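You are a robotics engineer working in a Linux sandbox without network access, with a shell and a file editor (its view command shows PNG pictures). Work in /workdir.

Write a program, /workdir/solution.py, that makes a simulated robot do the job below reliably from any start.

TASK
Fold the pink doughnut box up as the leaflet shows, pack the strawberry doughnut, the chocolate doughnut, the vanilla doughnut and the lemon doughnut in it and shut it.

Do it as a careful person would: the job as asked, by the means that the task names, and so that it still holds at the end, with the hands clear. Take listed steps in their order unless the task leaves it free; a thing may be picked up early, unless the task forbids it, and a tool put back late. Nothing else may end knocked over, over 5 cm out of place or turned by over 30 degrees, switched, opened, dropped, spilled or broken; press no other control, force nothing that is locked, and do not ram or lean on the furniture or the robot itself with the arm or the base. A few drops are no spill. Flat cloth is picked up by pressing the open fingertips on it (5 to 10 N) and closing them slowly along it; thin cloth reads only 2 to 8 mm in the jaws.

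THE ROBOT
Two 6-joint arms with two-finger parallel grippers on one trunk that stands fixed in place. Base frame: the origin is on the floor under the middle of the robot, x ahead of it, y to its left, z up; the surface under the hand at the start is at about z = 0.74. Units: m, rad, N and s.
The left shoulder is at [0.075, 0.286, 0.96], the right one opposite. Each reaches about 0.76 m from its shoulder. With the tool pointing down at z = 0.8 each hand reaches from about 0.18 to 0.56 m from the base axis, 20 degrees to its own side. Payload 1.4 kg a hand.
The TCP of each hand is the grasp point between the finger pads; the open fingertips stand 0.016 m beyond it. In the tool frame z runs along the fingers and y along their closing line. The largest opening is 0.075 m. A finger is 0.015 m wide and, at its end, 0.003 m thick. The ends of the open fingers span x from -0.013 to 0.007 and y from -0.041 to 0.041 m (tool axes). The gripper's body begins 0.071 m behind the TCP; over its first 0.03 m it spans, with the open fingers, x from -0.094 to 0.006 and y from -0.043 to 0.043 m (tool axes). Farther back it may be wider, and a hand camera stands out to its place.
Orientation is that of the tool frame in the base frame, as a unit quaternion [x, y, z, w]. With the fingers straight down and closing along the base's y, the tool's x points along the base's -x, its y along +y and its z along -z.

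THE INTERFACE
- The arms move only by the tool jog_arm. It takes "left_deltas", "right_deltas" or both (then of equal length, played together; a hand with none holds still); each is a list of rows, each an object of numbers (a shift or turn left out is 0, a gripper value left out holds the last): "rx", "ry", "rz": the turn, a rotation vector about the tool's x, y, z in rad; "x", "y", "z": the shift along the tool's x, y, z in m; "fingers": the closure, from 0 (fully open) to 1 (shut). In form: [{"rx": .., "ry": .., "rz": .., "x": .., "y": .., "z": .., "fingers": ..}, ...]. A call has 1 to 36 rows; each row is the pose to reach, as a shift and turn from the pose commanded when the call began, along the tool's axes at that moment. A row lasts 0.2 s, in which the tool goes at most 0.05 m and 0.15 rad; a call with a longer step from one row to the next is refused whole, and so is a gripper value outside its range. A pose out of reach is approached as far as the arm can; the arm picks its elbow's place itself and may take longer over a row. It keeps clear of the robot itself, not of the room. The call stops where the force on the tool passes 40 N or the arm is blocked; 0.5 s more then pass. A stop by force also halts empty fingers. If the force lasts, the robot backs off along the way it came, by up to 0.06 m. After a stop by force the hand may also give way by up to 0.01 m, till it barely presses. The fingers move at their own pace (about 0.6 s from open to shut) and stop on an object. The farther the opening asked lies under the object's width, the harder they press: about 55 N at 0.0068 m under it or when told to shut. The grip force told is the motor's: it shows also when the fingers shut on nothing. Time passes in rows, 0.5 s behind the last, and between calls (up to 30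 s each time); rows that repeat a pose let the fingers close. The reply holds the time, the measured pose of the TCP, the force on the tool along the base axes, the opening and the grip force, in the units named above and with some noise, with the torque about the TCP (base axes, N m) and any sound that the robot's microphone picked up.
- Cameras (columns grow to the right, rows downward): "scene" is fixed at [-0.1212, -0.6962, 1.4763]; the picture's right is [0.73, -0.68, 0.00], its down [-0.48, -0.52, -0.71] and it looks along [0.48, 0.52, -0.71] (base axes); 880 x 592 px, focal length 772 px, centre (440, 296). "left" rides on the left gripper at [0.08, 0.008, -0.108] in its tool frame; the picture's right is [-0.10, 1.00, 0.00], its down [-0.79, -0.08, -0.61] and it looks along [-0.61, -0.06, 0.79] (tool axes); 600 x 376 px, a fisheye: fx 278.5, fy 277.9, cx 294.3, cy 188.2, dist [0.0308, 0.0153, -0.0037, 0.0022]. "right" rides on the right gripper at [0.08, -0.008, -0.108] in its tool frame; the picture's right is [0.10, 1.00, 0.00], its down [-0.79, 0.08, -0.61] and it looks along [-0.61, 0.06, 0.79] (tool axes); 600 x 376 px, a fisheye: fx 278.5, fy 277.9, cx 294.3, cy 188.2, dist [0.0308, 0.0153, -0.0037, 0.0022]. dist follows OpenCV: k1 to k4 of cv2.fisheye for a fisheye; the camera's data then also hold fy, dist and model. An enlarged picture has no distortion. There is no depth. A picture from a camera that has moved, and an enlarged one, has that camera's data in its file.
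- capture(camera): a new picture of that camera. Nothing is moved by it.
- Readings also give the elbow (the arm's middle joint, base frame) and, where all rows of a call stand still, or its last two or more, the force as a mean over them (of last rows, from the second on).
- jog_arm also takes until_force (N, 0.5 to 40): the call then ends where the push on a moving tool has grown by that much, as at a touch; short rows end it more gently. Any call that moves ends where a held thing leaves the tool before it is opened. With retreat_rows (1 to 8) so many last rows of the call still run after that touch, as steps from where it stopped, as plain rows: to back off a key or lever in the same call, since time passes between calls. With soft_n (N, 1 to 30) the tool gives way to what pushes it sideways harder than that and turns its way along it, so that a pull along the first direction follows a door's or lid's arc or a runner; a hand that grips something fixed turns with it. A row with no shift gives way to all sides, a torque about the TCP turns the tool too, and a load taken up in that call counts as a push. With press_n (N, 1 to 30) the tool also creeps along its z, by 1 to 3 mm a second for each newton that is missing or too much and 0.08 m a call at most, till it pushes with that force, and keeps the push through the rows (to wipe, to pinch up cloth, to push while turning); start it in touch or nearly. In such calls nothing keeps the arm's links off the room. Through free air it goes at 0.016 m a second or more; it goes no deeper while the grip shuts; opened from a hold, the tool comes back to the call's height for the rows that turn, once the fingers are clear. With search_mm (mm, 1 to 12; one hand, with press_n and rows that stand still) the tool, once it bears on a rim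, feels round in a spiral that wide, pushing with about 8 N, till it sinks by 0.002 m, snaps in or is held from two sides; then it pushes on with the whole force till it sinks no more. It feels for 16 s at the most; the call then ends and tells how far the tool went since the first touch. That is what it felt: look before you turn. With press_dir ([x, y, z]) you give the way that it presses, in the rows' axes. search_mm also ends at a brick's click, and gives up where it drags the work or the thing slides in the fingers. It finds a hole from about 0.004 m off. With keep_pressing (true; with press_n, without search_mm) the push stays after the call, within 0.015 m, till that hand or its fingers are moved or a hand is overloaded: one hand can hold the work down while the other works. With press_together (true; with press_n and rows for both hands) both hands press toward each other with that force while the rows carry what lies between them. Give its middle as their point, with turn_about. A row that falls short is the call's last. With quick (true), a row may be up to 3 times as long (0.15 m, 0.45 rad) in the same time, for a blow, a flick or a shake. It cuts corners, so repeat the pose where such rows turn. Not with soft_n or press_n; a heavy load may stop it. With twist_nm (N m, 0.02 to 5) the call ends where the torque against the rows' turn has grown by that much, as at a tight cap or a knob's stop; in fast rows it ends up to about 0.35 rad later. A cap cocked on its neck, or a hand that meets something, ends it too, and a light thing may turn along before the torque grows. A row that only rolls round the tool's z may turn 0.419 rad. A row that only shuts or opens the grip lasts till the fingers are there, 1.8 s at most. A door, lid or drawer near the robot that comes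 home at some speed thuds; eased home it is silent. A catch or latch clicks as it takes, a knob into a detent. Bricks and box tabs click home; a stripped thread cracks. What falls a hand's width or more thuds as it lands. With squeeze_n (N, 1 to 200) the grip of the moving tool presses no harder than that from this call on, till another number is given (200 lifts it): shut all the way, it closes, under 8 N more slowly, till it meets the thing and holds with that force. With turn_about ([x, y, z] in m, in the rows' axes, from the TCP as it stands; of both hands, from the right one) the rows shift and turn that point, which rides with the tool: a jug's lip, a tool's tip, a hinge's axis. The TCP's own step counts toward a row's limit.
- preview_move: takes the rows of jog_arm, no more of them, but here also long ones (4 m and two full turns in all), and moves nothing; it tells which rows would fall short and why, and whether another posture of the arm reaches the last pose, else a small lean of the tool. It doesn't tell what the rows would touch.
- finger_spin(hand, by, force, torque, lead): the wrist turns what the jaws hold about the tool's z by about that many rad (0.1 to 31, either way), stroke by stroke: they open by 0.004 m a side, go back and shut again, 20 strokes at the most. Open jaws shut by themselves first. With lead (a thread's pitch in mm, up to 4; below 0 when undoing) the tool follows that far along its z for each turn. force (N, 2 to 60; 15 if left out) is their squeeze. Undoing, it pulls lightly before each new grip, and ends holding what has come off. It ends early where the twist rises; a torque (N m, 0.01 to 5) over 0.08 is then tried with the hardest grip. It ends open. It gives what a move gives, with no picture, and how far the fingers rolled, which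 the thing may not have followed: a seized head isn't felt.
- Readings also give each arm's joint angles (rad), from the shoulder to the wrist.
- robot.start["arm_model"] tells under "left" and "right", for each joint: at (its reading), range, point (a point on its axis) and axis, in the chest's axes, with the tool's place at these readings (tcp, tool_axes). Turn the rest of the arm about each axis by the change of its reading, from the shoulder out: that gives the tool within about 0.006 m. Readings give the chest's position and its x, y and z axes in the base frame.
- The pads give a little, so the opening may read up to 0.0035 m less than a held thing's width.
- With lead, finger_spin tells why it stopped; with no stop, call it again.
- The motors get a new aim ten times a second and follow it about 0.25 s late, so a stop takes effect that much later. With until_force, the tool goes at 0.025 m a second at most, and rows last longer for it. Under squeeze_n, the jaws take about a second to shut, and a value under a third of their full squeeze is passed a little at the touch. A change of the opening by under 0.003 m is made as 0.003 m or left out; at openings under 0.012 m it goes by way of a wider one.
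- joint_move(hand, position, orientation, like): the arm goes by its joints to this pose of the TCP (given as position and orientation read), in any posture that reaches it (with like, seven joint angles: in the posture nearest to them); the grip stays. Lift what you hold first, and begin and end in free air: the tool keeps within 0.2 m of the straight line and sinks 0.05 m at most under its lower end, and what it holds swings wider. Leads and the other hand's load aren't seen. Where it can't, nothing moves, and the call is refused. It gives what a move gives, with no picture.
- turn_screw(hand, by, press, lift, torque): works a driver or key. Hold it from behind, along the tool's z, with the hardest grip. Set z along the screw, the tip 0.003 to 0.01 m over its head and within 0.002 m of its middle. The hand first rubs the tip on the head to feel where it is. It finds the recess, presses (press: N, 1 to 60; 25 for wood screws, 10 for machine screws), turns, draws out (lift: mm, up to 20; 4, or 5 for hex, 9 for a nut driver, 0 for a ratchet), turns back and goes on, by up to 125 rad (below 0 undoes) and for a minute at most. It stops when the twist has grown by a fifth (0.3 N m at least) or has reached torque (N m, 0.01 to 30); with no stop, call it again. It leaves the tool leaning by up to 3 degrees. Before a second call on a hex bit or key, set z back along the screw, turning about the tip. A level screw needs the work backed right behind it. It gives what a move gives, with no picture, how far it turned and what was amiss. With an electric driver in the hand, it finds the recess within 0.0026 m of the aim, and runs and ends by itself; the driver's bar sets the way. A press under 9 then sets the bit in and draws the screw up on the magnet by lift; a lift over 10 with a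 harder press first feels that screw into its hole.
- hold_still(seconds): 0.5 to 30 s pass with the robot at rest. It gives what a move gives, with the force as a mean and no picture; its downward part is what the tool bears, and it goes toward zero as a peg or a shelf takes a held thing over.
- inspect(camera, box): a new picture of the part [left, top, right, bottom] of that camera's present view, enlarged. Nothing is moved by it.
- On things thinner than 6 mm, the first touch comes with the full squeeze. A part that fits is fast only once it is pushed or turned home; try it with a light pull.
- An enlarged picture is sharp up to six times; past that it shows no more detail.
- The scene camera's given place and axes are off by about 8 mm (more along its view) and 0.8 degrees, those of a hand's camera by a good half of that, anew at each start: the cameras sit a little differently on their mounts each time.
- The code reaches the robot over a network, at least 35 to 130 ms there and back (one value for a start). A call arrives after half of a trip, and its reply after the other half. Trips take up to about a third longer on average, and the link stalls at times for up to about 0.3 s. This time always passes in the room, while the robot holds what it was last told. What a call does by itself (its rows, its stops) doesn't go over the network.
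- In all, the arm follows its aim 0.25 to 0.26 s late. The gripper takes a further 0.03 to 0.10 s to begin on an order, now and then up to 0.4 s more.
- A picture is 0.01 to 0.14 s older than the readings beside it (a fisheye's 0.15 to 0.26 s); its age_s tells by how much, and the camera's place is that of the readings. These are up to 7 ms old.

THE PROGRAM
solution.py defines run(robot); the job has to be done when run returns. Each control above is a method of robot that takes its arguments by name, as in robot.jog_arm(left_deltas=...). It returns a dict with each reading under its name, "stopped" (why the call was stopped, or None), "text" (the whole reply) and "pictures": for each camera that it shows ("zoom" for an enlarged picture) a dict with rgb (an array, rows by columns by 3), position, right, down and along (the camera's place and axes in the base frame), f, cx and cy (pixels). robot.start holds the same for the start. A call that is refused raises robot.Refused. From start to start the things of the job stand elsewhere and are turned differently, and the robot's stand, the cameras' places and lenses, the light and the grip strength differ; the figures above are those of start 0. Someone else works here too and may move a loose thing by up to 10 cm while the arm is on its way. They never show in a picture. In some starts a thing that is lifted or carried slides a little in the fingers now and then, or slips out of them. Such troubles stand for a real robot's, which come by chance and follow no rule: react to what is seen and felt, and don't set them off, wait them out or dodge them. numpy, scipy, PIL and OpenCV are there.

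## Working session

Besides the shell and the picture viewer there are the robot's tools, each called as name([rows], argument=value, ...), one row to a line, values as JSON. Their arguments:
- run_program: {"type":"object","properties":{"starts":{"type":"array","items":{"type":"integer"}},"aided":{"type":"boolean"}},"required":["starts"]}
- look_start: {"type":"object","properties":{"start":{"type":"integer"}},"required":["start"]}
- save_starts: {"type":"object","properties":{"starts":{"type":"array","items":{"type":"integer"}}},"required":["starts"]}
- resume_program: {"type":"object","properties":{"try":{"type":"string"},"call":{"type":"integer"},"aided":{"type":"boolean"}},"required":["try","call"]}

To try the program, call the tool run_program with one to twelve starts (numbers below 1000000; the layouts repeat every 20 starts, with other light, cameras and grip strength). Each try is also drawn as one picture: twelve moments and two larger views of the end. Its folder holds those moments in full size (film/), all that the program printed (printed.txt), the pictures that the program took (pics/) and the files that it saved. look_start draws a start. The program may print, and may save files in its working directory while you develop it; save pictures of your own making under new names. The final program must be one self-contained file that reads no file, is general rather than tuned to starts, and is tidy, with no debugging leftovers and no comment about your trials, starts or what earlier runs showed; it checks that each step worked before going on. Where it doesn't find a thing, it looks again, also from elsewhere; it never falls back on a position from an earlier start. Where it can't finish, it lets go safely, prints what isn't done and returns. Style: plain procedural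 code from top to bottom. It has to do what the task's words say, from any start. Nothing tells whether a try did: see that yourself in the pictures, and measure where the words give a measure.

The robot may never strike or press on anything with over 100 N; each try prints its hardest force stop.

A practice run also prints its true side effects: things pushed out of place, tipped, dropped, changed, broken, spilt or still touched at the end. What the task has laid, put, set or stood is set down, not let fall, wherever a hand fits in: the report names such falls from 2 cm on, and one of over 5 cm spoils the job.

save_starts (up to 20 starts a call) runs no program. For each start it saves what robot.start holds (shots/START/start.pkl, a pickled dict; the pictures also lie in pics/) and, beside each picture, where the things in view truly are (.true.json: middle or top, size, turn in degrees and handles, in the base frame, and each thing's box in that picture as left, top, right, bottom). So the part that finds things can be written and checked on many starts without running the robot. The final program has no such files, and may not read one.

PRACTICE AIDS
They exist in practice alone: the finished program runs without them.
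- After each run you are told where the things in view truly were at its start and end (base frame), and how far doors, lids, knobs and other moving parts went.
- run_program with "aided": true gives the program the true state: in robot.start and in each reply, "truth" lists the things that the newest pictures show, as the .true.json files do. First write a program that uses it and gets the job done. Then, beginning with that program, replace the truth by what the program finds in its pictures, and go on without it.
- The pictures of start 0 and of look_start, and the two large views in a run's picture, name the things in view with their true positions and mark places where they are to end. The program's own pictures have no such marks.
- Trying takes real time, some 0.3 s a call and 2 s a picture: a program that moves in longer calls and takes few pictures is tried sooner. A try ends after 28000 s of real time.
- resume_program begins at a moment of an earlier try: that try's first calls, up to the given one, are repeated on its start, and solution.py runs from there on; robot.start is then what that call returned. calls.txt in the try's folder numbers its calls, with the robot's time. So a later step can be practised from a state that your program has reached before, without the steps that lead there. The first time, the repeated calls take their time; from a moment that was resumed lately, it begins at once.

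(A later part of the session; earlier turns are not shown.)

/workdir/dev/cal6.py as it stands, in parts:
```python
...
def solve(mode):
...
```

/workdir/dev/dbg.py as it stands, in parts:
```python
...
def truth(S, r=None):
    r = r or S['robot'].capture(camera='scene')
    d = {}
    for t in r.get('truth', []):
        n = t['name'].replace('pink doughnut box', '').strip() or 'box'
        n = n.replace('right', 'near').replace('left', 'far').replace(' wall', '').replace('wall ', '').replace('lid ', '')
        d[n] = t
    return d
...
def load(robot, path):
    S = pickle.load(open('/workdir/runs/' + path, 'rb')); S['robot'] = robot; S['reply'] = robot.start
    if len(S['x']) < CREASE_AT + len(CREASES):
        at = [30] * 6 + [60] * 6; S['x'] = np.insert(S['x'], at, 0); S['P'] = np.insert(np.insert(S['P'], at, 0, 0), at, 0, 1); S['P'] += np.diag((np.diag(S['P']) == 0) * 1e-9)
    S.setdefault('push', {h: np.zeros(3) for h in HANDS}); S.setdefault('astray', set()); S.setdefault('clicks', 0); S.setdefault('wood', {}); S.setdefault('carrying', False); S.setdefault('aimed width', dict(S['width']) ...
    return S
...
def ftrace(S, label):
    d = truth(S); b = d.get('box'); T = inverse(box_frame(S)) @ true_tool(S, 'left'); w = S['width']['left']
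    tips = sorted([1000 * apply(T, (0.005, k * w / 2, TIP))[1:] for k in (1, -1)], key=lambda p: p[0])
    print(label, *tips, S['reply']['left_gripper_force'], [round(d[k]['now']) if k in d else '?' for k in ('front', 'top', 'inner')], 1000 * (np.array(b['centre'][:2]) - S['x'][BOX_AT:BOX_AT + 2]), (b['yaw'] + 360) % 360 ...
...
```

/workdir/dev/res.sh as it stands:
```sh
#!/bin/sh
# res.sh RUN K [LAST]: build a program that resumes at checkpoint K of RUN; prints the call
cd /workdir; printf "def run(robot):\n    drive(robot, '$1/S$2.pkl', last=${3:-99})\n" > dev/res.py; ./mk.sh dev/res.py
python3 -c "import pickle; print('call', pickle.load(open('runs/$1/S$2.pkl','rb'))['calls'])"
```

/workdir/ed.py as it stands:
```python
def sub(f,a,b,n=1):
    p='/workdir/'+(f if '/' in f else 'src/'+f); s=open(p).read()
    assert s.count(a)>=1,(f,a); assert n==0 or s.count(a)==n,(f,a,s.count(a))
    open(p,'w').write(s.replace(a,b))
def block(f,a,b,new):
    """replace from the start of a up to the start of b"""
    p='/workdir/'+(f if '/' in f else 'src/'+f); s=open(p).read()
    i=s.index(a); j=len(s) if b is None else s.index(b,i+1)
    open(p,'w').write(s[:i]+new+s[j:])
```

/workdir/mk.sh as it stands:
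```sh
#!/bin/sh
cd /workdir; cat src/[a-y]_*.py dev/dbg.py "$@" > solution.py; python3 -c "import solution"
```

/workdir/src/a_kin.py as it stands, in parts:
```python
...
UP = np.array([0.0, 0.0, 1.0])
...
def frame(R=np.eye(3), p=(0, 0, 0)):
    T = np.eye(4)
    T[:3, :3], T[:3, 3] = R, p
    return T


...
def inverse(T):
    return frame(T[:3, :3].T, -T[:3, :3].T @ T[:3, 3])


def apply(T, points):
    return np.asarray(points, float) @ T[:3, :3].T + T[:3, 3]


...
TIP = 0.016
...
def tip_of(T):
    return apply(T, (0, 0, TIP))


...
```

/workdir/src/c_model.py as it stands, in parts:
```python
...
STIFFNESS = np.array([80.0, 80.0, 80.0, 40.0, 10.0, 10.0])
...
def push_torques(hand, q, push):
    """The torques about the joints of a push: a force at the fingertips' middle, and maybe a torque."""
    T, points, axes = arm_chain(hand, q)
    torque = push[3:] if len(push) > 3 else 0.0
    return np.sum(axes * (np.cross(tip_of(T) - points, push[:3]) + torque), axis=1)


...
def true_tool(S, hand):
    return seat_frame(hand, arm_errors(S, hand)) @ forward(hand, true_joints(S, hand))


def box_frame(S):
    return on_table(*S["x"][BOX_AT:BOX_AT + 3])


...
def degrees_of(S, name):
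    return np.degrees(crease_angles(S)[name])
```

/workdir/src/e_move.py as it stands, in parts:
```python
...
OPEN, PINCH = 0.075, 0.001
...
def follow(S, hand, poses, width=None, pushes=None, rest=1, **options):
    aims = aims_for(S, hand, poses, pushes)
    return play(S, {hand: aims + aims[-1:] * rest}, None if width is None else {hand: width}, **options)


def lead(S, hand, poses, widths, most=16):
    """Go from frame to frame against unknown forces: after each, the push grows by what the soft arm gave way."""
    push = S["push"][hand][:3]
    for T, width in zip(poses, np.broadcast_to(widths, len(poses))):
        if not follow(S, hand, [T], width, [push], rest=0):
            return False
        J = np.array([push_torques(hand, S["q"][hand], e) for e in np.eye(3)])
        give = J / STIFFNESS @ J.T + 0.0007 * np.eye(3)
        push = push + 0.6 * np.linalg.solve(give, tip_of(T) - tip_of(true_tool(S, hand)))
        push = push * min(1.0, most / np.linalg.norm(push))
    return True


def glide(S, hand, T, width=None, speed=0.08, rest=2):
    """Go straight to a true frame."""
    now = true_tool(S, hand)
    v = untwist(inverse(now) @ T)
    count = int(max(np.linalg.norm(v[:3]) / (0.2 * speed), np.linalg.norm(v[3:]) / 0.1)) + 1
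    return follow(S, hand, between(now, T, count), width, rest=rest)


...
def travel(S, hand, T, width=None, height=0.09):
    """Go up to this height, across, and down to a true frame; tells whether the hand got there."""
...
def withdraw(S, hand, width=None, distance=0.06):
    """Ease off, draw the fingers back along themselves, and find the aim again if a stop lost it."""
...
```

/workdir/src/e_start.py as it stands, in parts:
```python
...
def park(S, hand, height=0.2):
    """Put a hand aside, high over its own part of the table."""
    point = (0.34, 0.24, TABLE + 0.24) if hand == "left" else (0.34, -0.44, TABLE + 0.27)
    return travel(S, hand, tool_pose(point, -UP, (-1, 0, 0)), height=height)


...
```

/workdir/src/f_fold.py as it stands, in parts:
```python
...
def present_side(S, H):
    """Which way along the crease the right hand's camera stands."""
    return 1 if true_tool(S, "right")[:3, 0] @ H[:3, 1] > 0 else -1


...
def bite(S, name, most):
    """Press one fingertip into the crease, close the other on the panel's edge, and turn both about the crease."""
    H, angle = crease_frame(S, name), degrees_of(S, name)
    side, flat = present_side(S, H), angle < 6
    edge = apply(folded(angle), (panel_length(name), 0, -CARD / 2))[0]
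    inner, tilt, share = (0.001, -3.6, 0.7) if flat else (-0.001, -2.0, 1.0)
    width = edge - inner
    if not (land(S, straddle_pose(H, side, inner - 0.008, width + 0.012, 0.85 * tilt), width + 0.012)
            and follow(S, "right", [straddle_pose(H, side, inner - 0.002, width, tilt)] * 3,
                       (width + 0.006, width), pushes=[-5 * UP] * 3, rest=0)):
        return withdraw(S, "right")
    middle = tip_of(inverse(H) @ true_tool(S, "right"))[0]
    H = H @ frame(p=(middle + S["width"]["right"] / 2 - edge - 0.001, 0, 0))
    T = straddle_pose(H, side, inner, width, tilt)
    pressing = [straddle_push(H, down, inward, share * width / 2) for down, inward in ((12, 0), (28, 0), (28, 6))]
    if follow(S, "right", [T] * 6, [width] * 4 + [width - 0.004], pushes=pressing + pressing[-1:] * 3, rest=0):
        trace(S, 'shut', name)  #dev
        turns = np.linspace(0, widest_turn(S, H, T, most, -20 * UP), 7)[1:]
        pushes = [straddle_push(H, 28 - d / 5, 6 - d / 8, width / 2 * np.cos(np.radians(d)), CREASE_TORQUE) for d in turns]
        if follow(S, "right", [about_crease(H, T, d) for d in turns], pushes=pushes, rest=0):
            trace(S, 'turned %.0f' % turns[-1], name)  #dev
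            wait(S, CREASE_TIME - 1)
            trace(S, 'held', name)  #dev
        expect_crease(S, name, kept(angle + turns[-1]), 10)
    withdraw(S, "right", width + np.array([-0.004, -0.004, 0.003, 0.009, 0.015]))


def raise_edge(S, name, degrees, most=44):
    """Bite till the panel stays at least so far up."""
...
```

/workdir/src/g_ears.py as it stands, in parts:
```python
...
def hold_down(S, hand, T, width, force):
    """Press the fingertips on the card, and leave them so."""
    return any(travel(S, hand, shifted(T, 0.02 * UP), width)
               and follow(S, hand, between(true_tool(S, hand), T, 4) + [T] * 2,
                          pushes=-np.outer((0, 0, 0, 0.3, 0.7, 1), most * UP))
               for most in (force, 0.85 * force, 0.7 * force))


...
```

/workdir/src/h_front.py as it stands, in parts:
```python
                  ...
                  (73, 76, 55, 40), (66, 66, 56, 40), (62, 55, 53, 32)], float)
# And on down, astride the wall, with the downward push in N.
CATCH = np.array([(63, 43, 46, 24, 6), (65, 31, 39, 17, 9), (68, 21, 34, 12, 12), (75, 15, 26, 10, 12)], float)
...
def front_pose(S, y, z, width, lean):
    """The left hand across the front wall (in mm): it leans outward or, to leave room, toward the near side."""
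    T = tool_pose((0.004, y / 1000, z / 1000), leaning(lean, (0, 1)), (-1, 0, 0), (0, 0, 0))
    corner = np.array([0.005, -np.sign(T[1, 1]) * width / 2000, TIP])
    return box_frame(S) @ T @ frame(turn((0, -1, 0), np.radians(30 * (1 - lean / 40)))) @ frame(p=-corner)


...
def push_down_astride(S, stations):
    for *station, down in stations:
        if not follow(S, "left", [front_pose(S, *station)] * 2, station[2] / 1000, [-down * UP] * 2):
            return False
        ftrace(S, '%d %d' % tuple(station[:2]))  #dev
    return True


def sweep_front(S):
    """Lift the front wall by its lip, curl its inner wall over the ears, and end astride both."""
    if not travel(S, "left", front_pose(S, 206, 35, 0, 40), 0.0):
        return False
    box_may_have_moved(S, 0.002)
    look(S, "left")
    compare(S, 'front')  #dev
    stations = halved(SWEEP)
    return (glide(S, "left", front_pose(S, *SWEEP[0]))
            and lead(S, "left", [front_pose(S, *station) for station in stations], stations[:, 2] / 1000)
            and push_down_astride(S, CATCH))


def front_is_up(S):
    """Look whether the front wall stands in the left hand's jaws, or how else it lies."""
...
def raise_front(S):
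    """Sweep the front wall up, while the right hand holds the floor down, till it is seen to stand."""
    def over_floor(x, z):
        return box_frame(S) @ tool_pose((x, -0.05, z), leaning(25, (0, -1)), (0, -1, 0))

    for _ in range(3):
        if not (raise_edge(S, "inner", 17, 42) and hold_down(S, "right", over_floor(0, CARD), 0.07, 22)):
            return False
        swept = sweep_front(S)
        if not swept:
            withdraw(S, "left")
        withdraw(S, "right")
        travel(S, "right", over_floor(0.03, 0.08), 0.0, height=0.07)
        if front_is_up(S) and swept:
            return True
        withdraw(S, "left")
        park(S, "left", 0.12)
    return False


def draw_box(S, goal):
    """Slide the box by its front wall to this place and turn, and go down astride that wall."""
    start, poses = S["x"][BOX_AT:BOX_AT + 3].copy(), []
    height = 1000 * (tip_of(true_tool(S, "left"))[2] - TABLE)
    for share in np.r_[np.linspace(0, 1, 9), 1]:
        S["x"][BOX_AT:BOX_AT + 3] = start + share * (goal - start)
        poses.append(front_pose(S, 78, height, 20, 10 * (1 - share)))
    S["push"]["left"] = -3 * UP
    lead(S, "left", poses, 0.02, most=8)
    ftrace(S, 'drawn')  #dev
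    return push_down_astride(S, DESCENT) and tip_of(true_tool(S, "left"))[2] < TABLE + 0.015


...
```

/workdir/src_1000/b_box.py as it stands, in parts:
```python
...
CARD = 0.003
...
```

```bash
cd /workdir && sed -n 1,309p src/d_see.py
```

```text
# ---------------------------------------------------------------- seeing the box

def project(picture, points):
    """Pixels of points that are given in the camera's frame."""
    x, y, z = points[..., 0], points[..., 1], points[..., 2]
    if picture.get("model") == "fisheye":
        r = np.hypot(x, y) + 1e-12
        t = np.arctan2(r, z)
        scale = t * np.polyval(np.r_[picture["dist"][::-1], 1.0], np.minimum(t, 1.5) ** 2) / r
    else:
        scale = 1 / np.maximum(z, 1e-3)
    return np.stack([picture["cx"] - 0.5 + picture["f"] * scale * x,
                     picture["cy"] - 0.5 + picture.get("fy", picture["f"]) * scale * y], axis=-1)


def rays(picture, pixels):
    """The directions of these pixels in the camera's frame."""
    focal = picture["f"], picture.get("fy", picture["f"])
    flat = (pixels + 0.5 - (picture["cx"], picture["cy"])) / focal
    r = np.linalg.norm(flat, axis=-1, keepdims=True) + 1e-12
    t = np.arctan(r)
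    if picture.get("model") == "fisheye":
        for _ in range(5):
            t = r / np.polyval(np.r_[picture["dist"][::-1], 1.0], t ** 2)
    return np.concatenate([np.sin(t) * flat / r, np.cos(t)], axis=-1)


def sample(image, pixels):
    """The image's values at these pixels, and zero outside."""
    pixels = np.clip(pixels, -100, 3000).astype(np.float32)
    flat = pixels.reshape(len(pixels), -1, 2)
    return cv2.remap(image, flat[..., 0], flat[..., 1], cv2.INTER_LINEAR).reshape(pixels.shape[:-1])


def sides_of(outline):
    """The outward normals of a convex outline's sides, and how far out they lie."""
    edges = np.roll(outline, -1, axis=0) - outline
    normals = np.c_[edges[:, 1], -edges[:, 0]] / np.linalg.norm(edges, axis=1)[:, None]
    return normals, np.sum(outline * normals, axis=1)


def inside_outline(outline, points):
    normals, offsets = sides_of(outline)
    return np.all(points[..., :2] @ normals.T < offsets, axis=-1)


def is_cut(point, normal):
    """Whether the blank ends at this point of a piece's outline."""
    return not any(inside_outline(outline, point + 0.0002 * normal) for _, outline in PIECES)


def make_rim():
    """Points along the borders of both faces of each piece: panel, flat place, direction."""
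    rim = []
    for name, outline in PIECES + [("floor", slot[::-1]) for slot in SLOTS]:
        for a, b in zip(outline, np.roll(outline, -1, axis=0)):
            count = int(np.linalg.norm(b - a) / 0.004)
            rim += [np.r_[list(PANELS).index(name), a + (b - a) * (k + 0.5) / count, z, unit(b - a), 0]
                    for k in range(count) for z in (0, CARD)]
    rim = np.array(rim)
    return rim[:, 0].astype(int), rim[:, 1:4], rim[:, 4:7]


def make_slab(outline):
    """The planes that bound a piece of card: normals, offsets, and which of them are cut edges."""
    normals, offsets = sides_of(outline)
    middles = (outline + np.roll(outline, -1, axis=0)) / 2
    return (np.r_[np.c_[normals, 0 * offsets], [UP, -UP]], np.r_[offsets, CARD, 0],
            np.array([is_cut(p, normal) for p, normal in zip(middles, normals)] + [False] * 2))


RIM_PANEL, RIM_POINT, RIM_WAY = make_rim()
SLABS = [(name, *make_slab(outline)) for name, outline in PIECES]
CARRIES = np.eye(len(PANELS), dtype=bool)
for _child, _panel in enumerate(PANELS.values()):
    if _panel["parent"]:
        CARRIES[:, _child] |= CARRIES[:, list(PANELS).index(_panel["parent"])]


def cast_rays(frames, eye, points):
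    """From the eye through the points: the share of the way to the first card met, and whether it shows pink."""
    share, pink = np.full(len(points), np.inf), np.zeros(len(points), bool)
    for name, normals, offsets, cut in SLABS:
        start, way = apply(inverse(frames[name]), eye), (points - eye) @ frames[name][:3, :3]
        slope = way @ normals.T + 1e-12
        t = (offsets - normals @ start) / slope
        enter = np.where(slope < 0, t, 0.0)
        near = enter.max(axis=1)
        meets = (near > 0) & (near < np.minimum(share, np.where(slope > 0, t, np.inf).min(axis=1)))
        shows = ~cut[enter.argmax(axis=1)]
        if name == "floor":
            for slot in SLOTS:
                shows &= ~inside_outline(slot, start + near[:, None] * way)
        share[meets], pink[meets] = near[meets], shows[meets]
    return share, pink


def visible_rim(angles, eye, focal):
    """The rim points at which, seen from the eye, pink ends: their indices, and the way across to the other side."""
    frames = panel_frames(angles)
    F = np.array(list(frames.values()))[RIM_PANEL]
    point = np.einsum("nij,nj->ni", F[:, :3, :3], RIM_POINT) + F[:, :3, 3]
    distance = np.linalg.norm(eye - point, axis=1)
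    across = np.cross(np.einsum("nij,nj->ni", F[:, :3, :3], RIM_WAY), (eye - point) / distance[:, None])
    size = np.linalg.norm(across, axis=1)
    chosen = np.flatnonzero((cast_rays(frames, eye, point)[0] > 1 - 0.0005 / distance) & (size > 0.25))
    point, across = point[chosen], across[chosen] / size[chosen, None]
    strip = np.maximum(0.002, 2.4 * distance[chosen, None] / focal)
    a, b, c, d = (cast_rays(frames, eye, point + offset * across)[1] for offset in (-strip, -0.0005, 0.0005, strip))
    edge = (a == b) & (b != c) & (c == d)
    return chosen[edge], (across * np.where(a, 1, -1)[:, None])[edge]


def pinkness(picture):
    """How pink each pixel is, where the dark robot doesn't hide the view, and how bright each pixel is."""
    rgb = picture["rgb"].astype(np.float32)
    pink = cv2.GaussianBlur((rgb[..., 0] + rgb[..., 2]) / 2 - rgb[..., 1], (0, 0), 0.6)
    bright = cv2.GaussianBlur(rgb.max(axis=2), (0, 0), 1.0)
    card = np.median(bright[pink >= np.percentile(pink, 97)])
    dark = cv2.morphologyEx(np.uint8(bright < 0.42 * card), cv2.MORPH_OPEN, np.ones((7, 7)))
    seen = cv2.erode(1 - dark, np.ones((9, 9)), borderValue=0)
    return pink / np.percentile(pink, 97), seen.astype(np.float32), bright / card


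def camera_model(S, camera, picture):
    """A function that gives the camera's true frame for an estimate."""
    if camera == "scene":
        return lambda x: camera_frame(picture) @ twist(x[SCENE_AT:SCENE_AT + 6])
    q = S["q"][camera]
    load, lead = load_and_lead(S, camera)

    def true_frame(x):
        errors = x[ARM_AT[camera]]
        tool = seat_frame(camera, errors) @ forward(camera, q + joint_errors(errors, load, lead))
        return tool @ S["mount"][camera] @ twist(errors[6:12])
    return true_frame


def fit_box(S, camera, picture, reach=12):
    """Update the estimate by the card's edges in a picture; counts each panel's rim points: found, and in view."""
    pink, seen, _ = pinkness(picture)
    true_frame = camera_model(S, camera, picture)
    size = len(S["x"])
    shake = np.r_[[0.0005] * 3, [0.002] * 3] * (0.1 if camera == "scene" else 1.0)
    prior = np.linalg.inv(np.block([[S["P"], np.zeros((size, 6))], [np.zeros((6, size)), np.diag(shake ** 2)]]))
    guess = np.r_[S["x"], np.zeros(6)]
    x = guess.copy()
    own = slice(SCENE_AT, SCENE_AT + 6) if camera == "scene" else ARM_AT[camera]
    placing = np.r_[own, BOX_AT:BOX_AT + 3, size:size + 6]

    def view(x):
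        return inverse(true_frame(x) @ twist(x[size:])) @ on_table(*x[BOX_AT:BOX_AT + 3])

    for radius in [r for r in (40, 28, 18, 12, 8, 5, 3, 3) if r <= reach]:
        V = view(x)
        angles = dict(zip(CREASES, x[CREASE_AT:size]))
        rim, across = visible_rim(angles, inverse(V)[:3, 3], picture["f"])
        panel, frames = RIM_PANEL[rim], V @ np.array(list(panel_frames(angles).values()))
        R = frames[panel, :3, :3]
        points = np.einsum("nij,nj->ni", R, RIM_POINT[rim]) + frames[panel, :3, 3]
        pixels = project(picture, points)
        slope = np.stack([project(picture, points + 1e-5 * e) - pixels for e in np.eye(3)], axis=-1) / 1e-5
        along = np.einsum("nij,njk,nk->ni", slope, R, RIM_WAY[rim])
        out = np.c_[along[:, 1], -along[:, 0]] / np.linalg.norm(along, axis=1)[:, None]
        out *= np.sign(np.einsum("ni,nij,nj->n", out, slope, across @ V[:3, :3].T))[:, None]
        steps = np.arange(-radius - 2, radius + 2.1, 0.5)
        line = pixels[:, None] + steps[None, :, None] * out[:, None]
        values, clear = sample(pink, line), sample(seen, line)
        fall = (values[:, :-4] - values[:, 4:]) * (clear[:, 2:-2] > 0.9)
        fall = (fall[:, :-2] + fall[:, 1:-1] + fall[:, 2:]) / 3
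        steps = steps[3:-3]
        best = np.clip(np.argmax(fall * np.exp(-0.5 * (steps / radius) ** 2), axis=1), 1, len(steps) - 2)
        a, b, c = (fall[np.arange(len(best)), best + k] for k in (-1, 0, 1))
        miss = steps[best] + np.clip(0.25 * (a - c) / np.minimum(a - 2 * b + c, -1e-6), -0.5, 0.5)
        shown = (clear[:, clear.shape[1] // 2] > 0.9) & (np.hypot(points[:, 0], points[:, 1]) < 2.2 * points[:, 2])
        inside = values[np.arange(len(best)), np.maximum(best - 1, 0)]
        found = shown & (inside > 0.2) & (b > 0.09 + 0.12 * inside)
        pull = np.einsum("ni,nij->nj", out, slope)
        J = np.zeros((len(points), size + 6))
        shifts = np.array([untwist(view(x + 1e-6 * np.eye(size + 6)[k]) @ inverse(V)) / 1e-6 for k in placing])
        J[:, placing] = np.c_[pull, np.cross(points, pull)] @ shifts.T
        for k, name in enumerate(CREASES):
            F = frames[k + 1]
            moves = np.cross(F[:3, :3] @ PANELS[name]["axis"], points - apply(F, PANELS[name]["point"]))
            J[:, CREASE_AT + k] = np.sum(pull * moves, axis=1) * CARRIES[k + 1, panel]
        step = np.zeros(size + 6)
        for scale in (radius, radius / 2, radius / 4, radius / 6, radius / 6):
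            weight = found / (1 + ((miss - J @ step) / max(scale, 0.7)) ** 2) ** 2
            noise = max(0.7, scale) ** 2
            H = prior + J.T @ (J * weight[:, None]) / noise
            step = np.linalg.solve(H, J.T @ (weight * miss) / noise - prior @ (x - guess))
        x += step
    S["x"], S["P"] = x[:size], np.linalg.inv(H)[:size, :size]
    found &= np.abs(miss - J @ step) < 1.4
    S["dbg"] = (pixels, found, shown, panel)  #dev
    return np.array([np.bincount(panel[chosen], minlength=len(PANELS)) for chosen in (found, shown)])


def share_found(counts, name="floor", least=30):
    """The share of the rim points in view that were found, on a panel and all that it carries."""
    found, shown = counts @ CARRIES[list(PANELS).index(name)]
    return found / max(shown, least)


def agreement(S, camera, picture):
    """How much of what the estimate expects to be pink is so, less how much of it isn't."""
    pink, seen, bright = (image[::3, ::3].ravel() for image in pinkness(picture))
    rows, columns = picture["rgb"].shape[:2]
    pixels = np.stack(np.meshgrid(np.arange(0, columns, 3), np.arange(0, rows, 3)), axis=-1).reshape(-1, 2)
    V = inverse(box_frame(S)) @ camera_model(S, camera, picture)(S["x"])
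    expected = cast_rays(panel_frames(crease_angles(S)), V[:3, 3], apply(V, rays(picture, pixels)))[1]
    return np.sum(expected * seen * np.clip(pink / np.maximum(bright, 0.3) - 0.55, -0.25, 0.25))


def search_box(S, camera, picture, span, turns):
    """The place and turn, around the expected ones, at which the card's outline fits a picture best."""
    pink, seen, _ = pinkness(picture)
    pink = cv2.GaussianBlur(np.clip(pink, 0, 1), (0, 0), 1.5)
    back = inverse(camera_model(S, camera, picture)(S["x"]))
    rim, across = visible_rim(crease_angles(S), inverse(back @ box_frame(S))[:3, 3], picture["f"])
    F = np.array(list(panel_frames(crease_angles(S)).values()))[RIM_PANEL[rim]]
    points = np.einsum("nij,nj->ni", F[:, :3, :3], RIM_POINT[rim]) + F[:, :3, 3]
    pairs = np.array([points - 0.008 * across, points + 0.008 * across])[:, ::len(rim) // 120 + 1]
    steps = np.arange(-span, span + 0.001, 0.008)
    shifts = np.stack(np.meshgrid(steps, steps, [0.0]), axis=-1).reshape(-1, 3)
    x, y, yaw = S["x"][BOX_AT:BOX_AT + 3]
    best = (-np.inf,)
    for angle in yaw + np.arange(-turns, turns + 0.01, 0.05):
        pixels = project(picture, apply(back, apply(on_table(x, y, angle), pairs) + shifts[:, None, None]))
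        values, clear = sample(pink, pixels), sample(seen, pixels).min(axis=1)
        scores = np.sum(clear * (values[:, 0] - values[:, 1] - 0.25), axis=1)
        best = max(best, (scores.max(), *(shifts[scores.argmax(), :2] + (x, y)), angle))
    return best[1:]


def take(S, camera):
    return S["robot"].capture(camera=camera)["pictures"][camera]


def best_fit(S, camera, picture, guesses):
    """Fit the picture from each guess, an estimate with its covariance, and keep the fit that agrees best."""
    fits = []
    for x, P in guesses:
        S["x"], S["P"] = x.copy(), P.copy()
        counts = fit_box(S, camera, picture, 28)
        fits.append((agreement(S, camera, picture), counts, S["x"], S["P"]))
    counts, S["x"], S["P"] = max(fits, key=lambda fit: fit[0])[1:]
    return counts


def other_angles(S, x, P, name):
    """Guesses that differ in the angle of one crease."""
    for degrees in range(0, 150, 10 if name in ("back", "lid") else 20):
        S["x"], S["P"] = x.copy(), P.copy()
        expect_crease(S, name, degrees, 12)
        yield S["x"], S["P"]


def look(S, camera, *panels, picture=None, reach=12):
    """Update the estimate by a picture, searching where it fits badly; tells if the box and these panels showed."""
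    picture = picture or take(S, camera)
    x, P = S["x"].copy(), S["P"].copy()
    needed, best = 0.55, (False, x, P)
    for attempt in ("near", "wide", "search"):
        S["x"], S["P"] = x.copy(), P.copy()
        if attempt == "wide":
            box_may_have_moved(S, 0.008)
        if attempt == "search":
            for k, (value, doubt) in enumerate(zip(search_box(S, camera, picture, 0.12, 0.5), (0.01, 0.01, 0.05))):
                expect(S, BOX_AT + k, value, doubt)
        guess = S["x"].copy(), S["P"].copy()
        counts = fit_box(S, camera, picture, reach if attempt == "near" else 28)
        for name in panels:
            if share_found(counts, name, 8) < 0.7:
                counts = best_fit(S, camera, picture, [guess] + list(other_angles(S, *guess, name)))
                guess[0][CREASE_AT:] = S["x"][CREASE_AT:]
                attempt += ' ' + name  #dev
        if share_found(counts) > needed:
            needed = share_found(counts) + 0.08
            best = (all(share_found(counts, name, 8) > 0.5 for name in panels), S["x"], S["P"])
            S["share"] = '%s %.2f' % (attempt, share_found(counts)) + ''.join(' %d/%d' % tuple(counts @ CARRIES[list(PANELS).index(n)]) for n in panels)  #dev
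        if needed > 0.88:
            break
    seen, S["x"], S["P"] = best
    if needed == 0.55: S['share'] = 'NOT SEEN'  #dev
    return seen


def fit_fingertips(S, hand):
    """Update the camera's mount by where the open or shut fingertips show."""
    picture = S["robot"].inspect(camera=hand, box=[200, 90, 400, 230])["pictures"]["zoom"]
    bright = picture["rgb"].max(axis=2)
    dark = cv2.morphologyEx(np.uint8(bright < 0.47 * np.median(bright[:280])), cv2.MORPH_OPEN, np.ones((5, 5)))
    labels = cv2.connectedComponents(dark)[1]
    half = S["width"][hand] / 2 + 0.002
    rows, columns = np.nonzero(np.isin(labels, np.setdiff1d(labels[-1], [0])))
    for y in ((-half, half) if half > 0.005 else (0.0,)):
        def pixel(x):
            return project(picture, apply(inverse(S["mount"][hand] @ twist(x[ARM_AT[hand]][6:12])), (0.005, y, TIP)))
        guess = pixel(S["x"])
        near = (np.abs(columns - guess[0]) < 60) & (np.abs(rows - guess[1]) < 70)
        if near.sum() < 200:
            return False
        top = rows[near].min()
        if not observe(S, pixel, np.array([columns[near & (rows < top + 6)].mean(), top]), (1.5, 1.5)):
            return False
    return True
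```

```bash
cd /workdir && cat > a.py <<'EOF'
from ed import *
block('e_move.py', 'def lead(', 'def glide(', '''def lead(S, hand, poses, widths, most=16, lift=16, astray=np.inf):
    """Go from frame to frame against unknown forces: after each, the push grows by what the soft arm gave way.
    The push stays under `most`, and upward under `lift`; the move is given up once the hand is so far astray."""
    push = S["push"][hand][:3]
    for T, width in zip(poses, np.broadcast_to(widths, len(poses))):
        if not follow(S, hand, [T], width, [push], rest=0):
            return False
        miss = tip_of(T) - tip_of(true_tool(S, hand))
        if lift == 0: strace(S, T, push)  #dev
        if np.linalg.norm(miss) > astray:
            return False
        J = np.array([push_torques(hand, S["q"][hand], e) for e in np.eye(3)])
        push = push + 0.6 * np.linalg.solve(J / STIFFNESS @ J.T + 0.0007 * np.eye(3), miss)
        push = np.minimum(push * min(1.0, most / (np.linalg.norm(push) + 1e-9)), (most, most, lift))
    return True


''')
block('h_front.py', 'SWEEP = ', '# And on down', '''SWEEP = np.array([(206, 4, 0, 40), (182, 4, 0, 40), (176, 13, 0, 40), (169, 30, 0, 40), (160, 46, 0, 40),
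                  (148, 60, 0, 40), (134, 71, 10, 40), (118, 78, 22, 40), (101, 82, 35, 40), (84, 81, 47, 40),
                  (73, 75, 55, 40), (66, 66, 56, 40), (62, 55, 53, 32)], float)
''')
sub('h_front.py', '''stations[:, 2] / 1000)
            and push''', '''stations[:, 2] / 1000,
                     lift=0, astray=0.022)
            and push''')
sub('f_fold.py', '''    side, flat = present_side(S, H), angle < 6
''', '''    side, flat = present_side(S, H), angle < 6
    H = H @ frame(p=(0, 0.02 * side * (name == "inner"), 0))
''')
sub('h_front.py', '"inner", 17, 42', '"inner", 17, 36')
open('dev/dbg.py','a').write('''
def strace(S, goal, push):
    d = truth(S); T = inverse(box_frame(S)) @ true_tool(S, 'left'); w = S['width']['left']
    p = sorted([1000 * apply(T, (0.005, k * w / 2, TIP))[1:] for k in (1, -1)], key=lambda p: p[0])[0]
    a = [d[k]['now'] if k in d else np.nan for k in ('front', 'top', 'inner')]; c = np.radians(np.cumsum(a))
    h = np.array([96.5, 1.5]) + 48.1 * np.array([np.cos(c[0]), np.sin(c[0])]) + 6.7 * np.array([np.cos(c[1]), np.sin(c[1])])
    u = np.array([np.cos(c[2]), np.sin(c[2])])
    print(p.round().astype(int), (1000 * (tip_of(true_tool(S, 'left')) - tip_of(goal)))[1:].round().astype(int), push[1:].round().astype(int), np.round(a), 'r %.0f gap %.0f' % ((p - h) @ u, (p - h) @ (u[1], -u[0])), [round(d[k]['now']) for k in ('near front ear', 'far front ear', 'near side', 'far side') if k in d])
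''')
EOF
python3 a.py && dev/res.sh 068_start8 3 3; ls runs/068_start8/*.pkl; python3 - <<'EOF'
import pickle
for r in ('068_start8','068_start19'):
    for k in (2,3):
        S=pickle.load(open('/workdir/runs/%s/S%d.pkl'%(r,k),'rb')); print(r,k,S['calls'],S['next'])
EOF
```

```text
call 197
runs/068_start8/S.pkl
runs/068_start8/S1.pkl
runs/068_start8/S2.pkl
runs/068_start8/S3.pkl
runs/068_start8/S4.pkl
runs/068_start8/log.pkl
068_start8 2 127 2
068_start8 3 197 3
068_start19 2 92 2
068_start19 3 160 3
```

```bash
cd /workdir && cat > a.py <<'EOF'
from ed import *
block('h_front.py', '    for _ in range(3):\n        if not (raise_edge', 'def draw_box', '''    for _ in range(4):
        if not ((degrees_of(S, "front") > 12 or raise_edge(S, "inner", 17, 36))
                and hold_down(S, "right", over_floor(0, CARD), 0.07, 22)):
            return False
        swept = sweep_front(S)
        if not swept:
            withdraw(S, "left", OPEN, 0.08)
        withdraw(S, "right")
        travel(S, "right", over_floor(0.03, 0.08), 0.0, height=0.07)
        if swept and front_is_up(S):
            return True
        withdraw(S, "left", OPEN)
        park(S, "left", 0.14)
        front_is_up(S)
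    return False


''')
sub('h_front.py', '''        if not follow(S, "left", [front_pose(S, *station)] * 2, station[2] / 1000, [-down * UP] * 2):
            return False
        ftrace(S, '%d %d' % tuple(station[:2]))  #dev
''', '''        moved = follow(S, "left", [front_pose(S, *station)] * 2, station[2] / 1000, [-down * UP] * 2)
        ftrace(S, '%d %d' % tuple(station[:2]))  #dev
        if not moved or S["width"]["left"] > station[2] / 1000 + 0.008:
            return False
''')
EOF
python3 a.py && dev/res.sh 068_start8 3 3
```

```text
call 197
```

resume_program(try="068_start8", call=197, aided=true)

```text
start 8: the program ran to its end; ended at 582 s after 144 calls; force stops 0; side effects: doughnut box is still touched; doughnut box inner is still touched; picture: runs/069_start8/film.png
truly, at the start (base frame, m): pink doughnut box middle [0.226, -0.209, 0.741], turned 170.0 degrees; strawberry doughnut middle [0.271, 0.148, 0.755], turned 176.0 degrees; pink doughnut box inside top [0.225, -0.211, 0.743], turned 170.0 degrees; chocolate doughnut middle [0.264, 0.063, 0.755], turned -114.0 degrees; vanilla doughnut middle [0.357, 0.142, 0.754], turned -44.0 degrees; lemon doughnut middle [0.35, 0.057, 0.755], turned 26.0 degrees; doughnut tray middle [0.311, 0.103, 0.745], turned -94.0 degrees; pink doughnut box left front ear middle [0.36, -0.108, 0.741], turned to -0.0 degrees (shut 90.0, open 0.0); pink doughnut box front wall middle [0.246, -0.09, 0.741], turned to -0.0 degrees (shut 90.0, open 0.0); pink doughnut box left side middle [0.34, -0.229, 0.741], turned to 0.0 degrees (shut 90.0, open 0.0); pink doughnut box wall top middle [0.251, -0.063, 0.741], turned to 0.0 degrees (shut 90.0, open 0.0); pink doughnut box inner wall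 middle [0.255, -0.037, 0.741], turned to 0.0 degrees (shut 90.0, open 0.0); pink doughnut box right front ear middle [0.132, -0.069, 0.741], turned to -0.0 degrees (shut 90.0, open 0.0); pink doughnut box left back ear middle [0.319, -0.347, 0.741], turned to 0.0 degrees (shut 90.0, open 0.0); pink doughnut box back wall middle [0.206, -0.328, 0.741], turned to 0.0 degrees (shut 90.0, open 0.0); doughnut box leaflet middle [0.58, -0.177, 0.873], turned -89.0 degrees
truly, at the end (base frame, m): pink doughnut box middle [0.349, -0.126, 0.741], turned -180.0 degrees; strawberry doughnut middle [0.271, 0.148, 0.755], turned 176.0 degrees; pink doughnut box inside top [0.349, -0.128, 0.743], turned -180.0 degrees; chocolate doughnut middle [0.264, 0.063, 0.755], turned -114.0 degrees; vanilla doughnut middle [0.357, 0.142, 0.754], turned -44.0 degrees; lemon doughnut middle [0.35, 0.057, 0.755], turned 26.0 degrees; pink doughnut box front wall middle [0.349, -0.029, 0.766], turned to 89.5 degrees (shut 90.0, open 0.0); pink doughnut box inner wall middle [0.349, -0.036, 0.767], turned to 98.4 degrees (shut 90.0, open 0.0); pink doughnut box wall top middle [0.349, -0.032, 0.79], turned to 81.6 degrees (shut 90.0, open 0.0); pink doughnut box left front ear middle [0.412, -0.032, 0.766], turned to 89.6 degrees (shut 90.0, open 0.0); pink doughnut box right front ear middle [0.286, -0.033, 0.766], turned to 89.6 degrees (shut 90.0, open 0.0); pink doughnut box left back ear middle [0.414, -0.219, 0.766], turned to 89.2 degrees (shut 90.0, open 0.0); pink doughnut box left side middle [0.441, -0.126, 0.766], turned to 88.9 degrees (shut 90.0, open 0.0); pink doughnut box right side middle [0.257, -0.126, 0.766], turned to 88.9 degrees (shut 90.0, open 0.0); doughnut tray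 middle [0.311, 0.103, 0.745], turned -94.0 degrees; pink doughnut box back wall middle [0.35, -0.247, 0.741], turned to -0.0 degrees (shut 90.0, open 0.0)
truly, parts that move: pink doughnut box left front ear turns from 90 (shut) to 0 (open) degrees: -0 at the start, -13.9 to 153.7 on the way, 89.6 at the end; pink doughnut box front wall turns from 90 (shut) to 0 (open) degrees: -0 at the start, -1.1 to 90.7 on the way, 89.5 at the end; pink doughnut box left side turns from 90 (shut) to 0 (open) degrees: 0 at the start, 0 to 142.7 on the way, 88.9 at the end; pink doughnut box wall top turns from 90 (shut) to 0 (open) degrees: 0 at the start, -0.3 to 81.6 on the way, 81.6 at the end; pink doughnut box inner wall turns from 90 (shut) to 0 (open) degrees: 0 at the start, 0 to 123.2 on the way, 98.4 at the end; pink doughnut box right front ear turns from 90 (shut) to 0 (open) degrees: -0 at the start, -5.3 to 153.8 on the way, 89.6 at the end; pink doughnut box left back ear turns from 90 (shut) to 0 (open) degrees: 0 at the start, -14.2 to 153.1 on the way, 89.2 at the end; pink doughnut box back wall turns from 90 (shut) to 0 (open) degrees: 0 at the start, -0.3 to 2.3 on the way, -0 at the end
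, 84]
[107  85] [-3  5] [-4 -1] [65.  8. 39.] r 35 gap 2 [90, 90, 82, 84]
[99 87] [-2  5] [-3 -1] [70.  8. 39.] r 37 gap 2 [90, 90, 82, 84]
[88 88] [-5  6] [-3 -2] [76.  8. 40.] r 39 gap 1 [90, 90, 82, 84]
[81 88] [-3  6] [-2 -2] [80.  8. 40.] r 40 gap 1 [90, 90, 82, 84]
[77 83] [-2  5] [-2 -2] [85.  8. 41.] r 36 gap 1 [90, 90, 82, 84]
[70 80] [-3  4] [-2 -3] [90.  8. 40.] r 34 gap 1 [90, 90, 82, 84]
[67 77] [-3  6] [-2 -3] [91. 10. 45.] r 35 gap 1 [91, 91, 82, 84]
[63 73] [-4  6] [-1 -3] [91. 12. 50.] r 36 gap 0 [91, 92, 82, 84]
[59 64] [-5  2] [-1 -4] [91. 14. 65.] r 36 gap 1 [92, 92, 82, 84]
[59 55] [-4  0] [ 0 -3] [91. 14. 79.] r 35 gap 1 [92, 92, 82, 84]
63 43 [60. 43.] [101.4  23.5] 1.2 [91, 13, 99] [2.1 6.7] -1.0 0
65 31 [58.1 35.1] [95.1 22.3] 2.0 [91, 14, 110] [2.1 6.7] -1.0 0
68 21 [60.5 15.8] [94.   7.7] 7.1 [90, 26, 118] [2.1 6.7] -1.0 0
75 15 [68.3  5.7] [93.6  0.7] 0.9 [90, 36, 122] [2.1 6.7] -1.0 0
514 up? front top inner near 0.94 front 91/90 inner 120/122 top 43/35 [ 360.9 -242.3] -0.8 ([0.362, -0.238], -1.0)
drawn [80.6  3.3] [99.2  3.5] 2.5 [90, 44, 122] [0.  8.5] -1.0 0
76 8 [76.7  3.4] [100.3   3.4] 0.0 [90, 39, 120] [ 0.  11.5] -1.0 0
78 4 [77.3  3.5] [99.3  3.4] 7.5 [90, 38, 123] [ 0.  11.5] -1.0 0
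83 4 [84.3  3.5] [99.4  3.5] 5.3 [90, 49, 122] [ 1.  10.5] 0.0 0
86 4 [88.3  3.3] [101.    3.4] 9.7 [90, 52, 122] [ 1.  10.5] 0.0 0
545 press near 0.97 top 45/54 [ 348. -132.] 0.3 ([0.351, -0.126], 0.0)
[61.8 71.2 30.9] [5.8, 3.0, 19.4] 552  [90.5, 56.4, 119.2] [2. 6.] 0
554 0.006 [90.6, 58.7, 120.7] [2. 6.] 0
556 0.0125 [90.6, 59.2, 120.2] [2. 6.] 0
558 0.006 [90.5, 59.4, 120.0] [1. 6.] 0
560 0.016 [90.6, 59.4, 120.0] [1. 6.] 0
563 press near 0.96 inner 103/120 top 76/60 [ 347.6 -131.7] 0.2 ([0.349, -0.126], 0.0)
[57.  89.4 51.1] [2.3, 0.4, 24.5] 571  [90.5, 80.5, 99.9] [1.4 5.7] 0 heard: click, click
576 pressed on [90.5, 81.6, 98.6] [1.4 5.7] 0
580 STEP 3 True [88.9, 88.9, '?', 89.2, 89.6, 89.6, 89.5, 81.6, 98.4, -0.0, '?', '?', '?', '?'] [1.4 5.7] 0
ALERTS ['505 stopped in row 3 (left hand): the held thing left the tool; the comman', '509 stopped in row 3 (left hand): the held thing left the tool; the comman', '529 stopped in row 3 (left hand): the held thing left the tool; the comman', '532 stopped in row 3 (left hand): the held thing left the tool; the comman', '533 stopped in row 1 (left hand): the held thing left the tool; the comman', '537 stopped in row 1 (left hand): the held thing left the tool; the comman']
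3:ok@341/582s/cpu6
```

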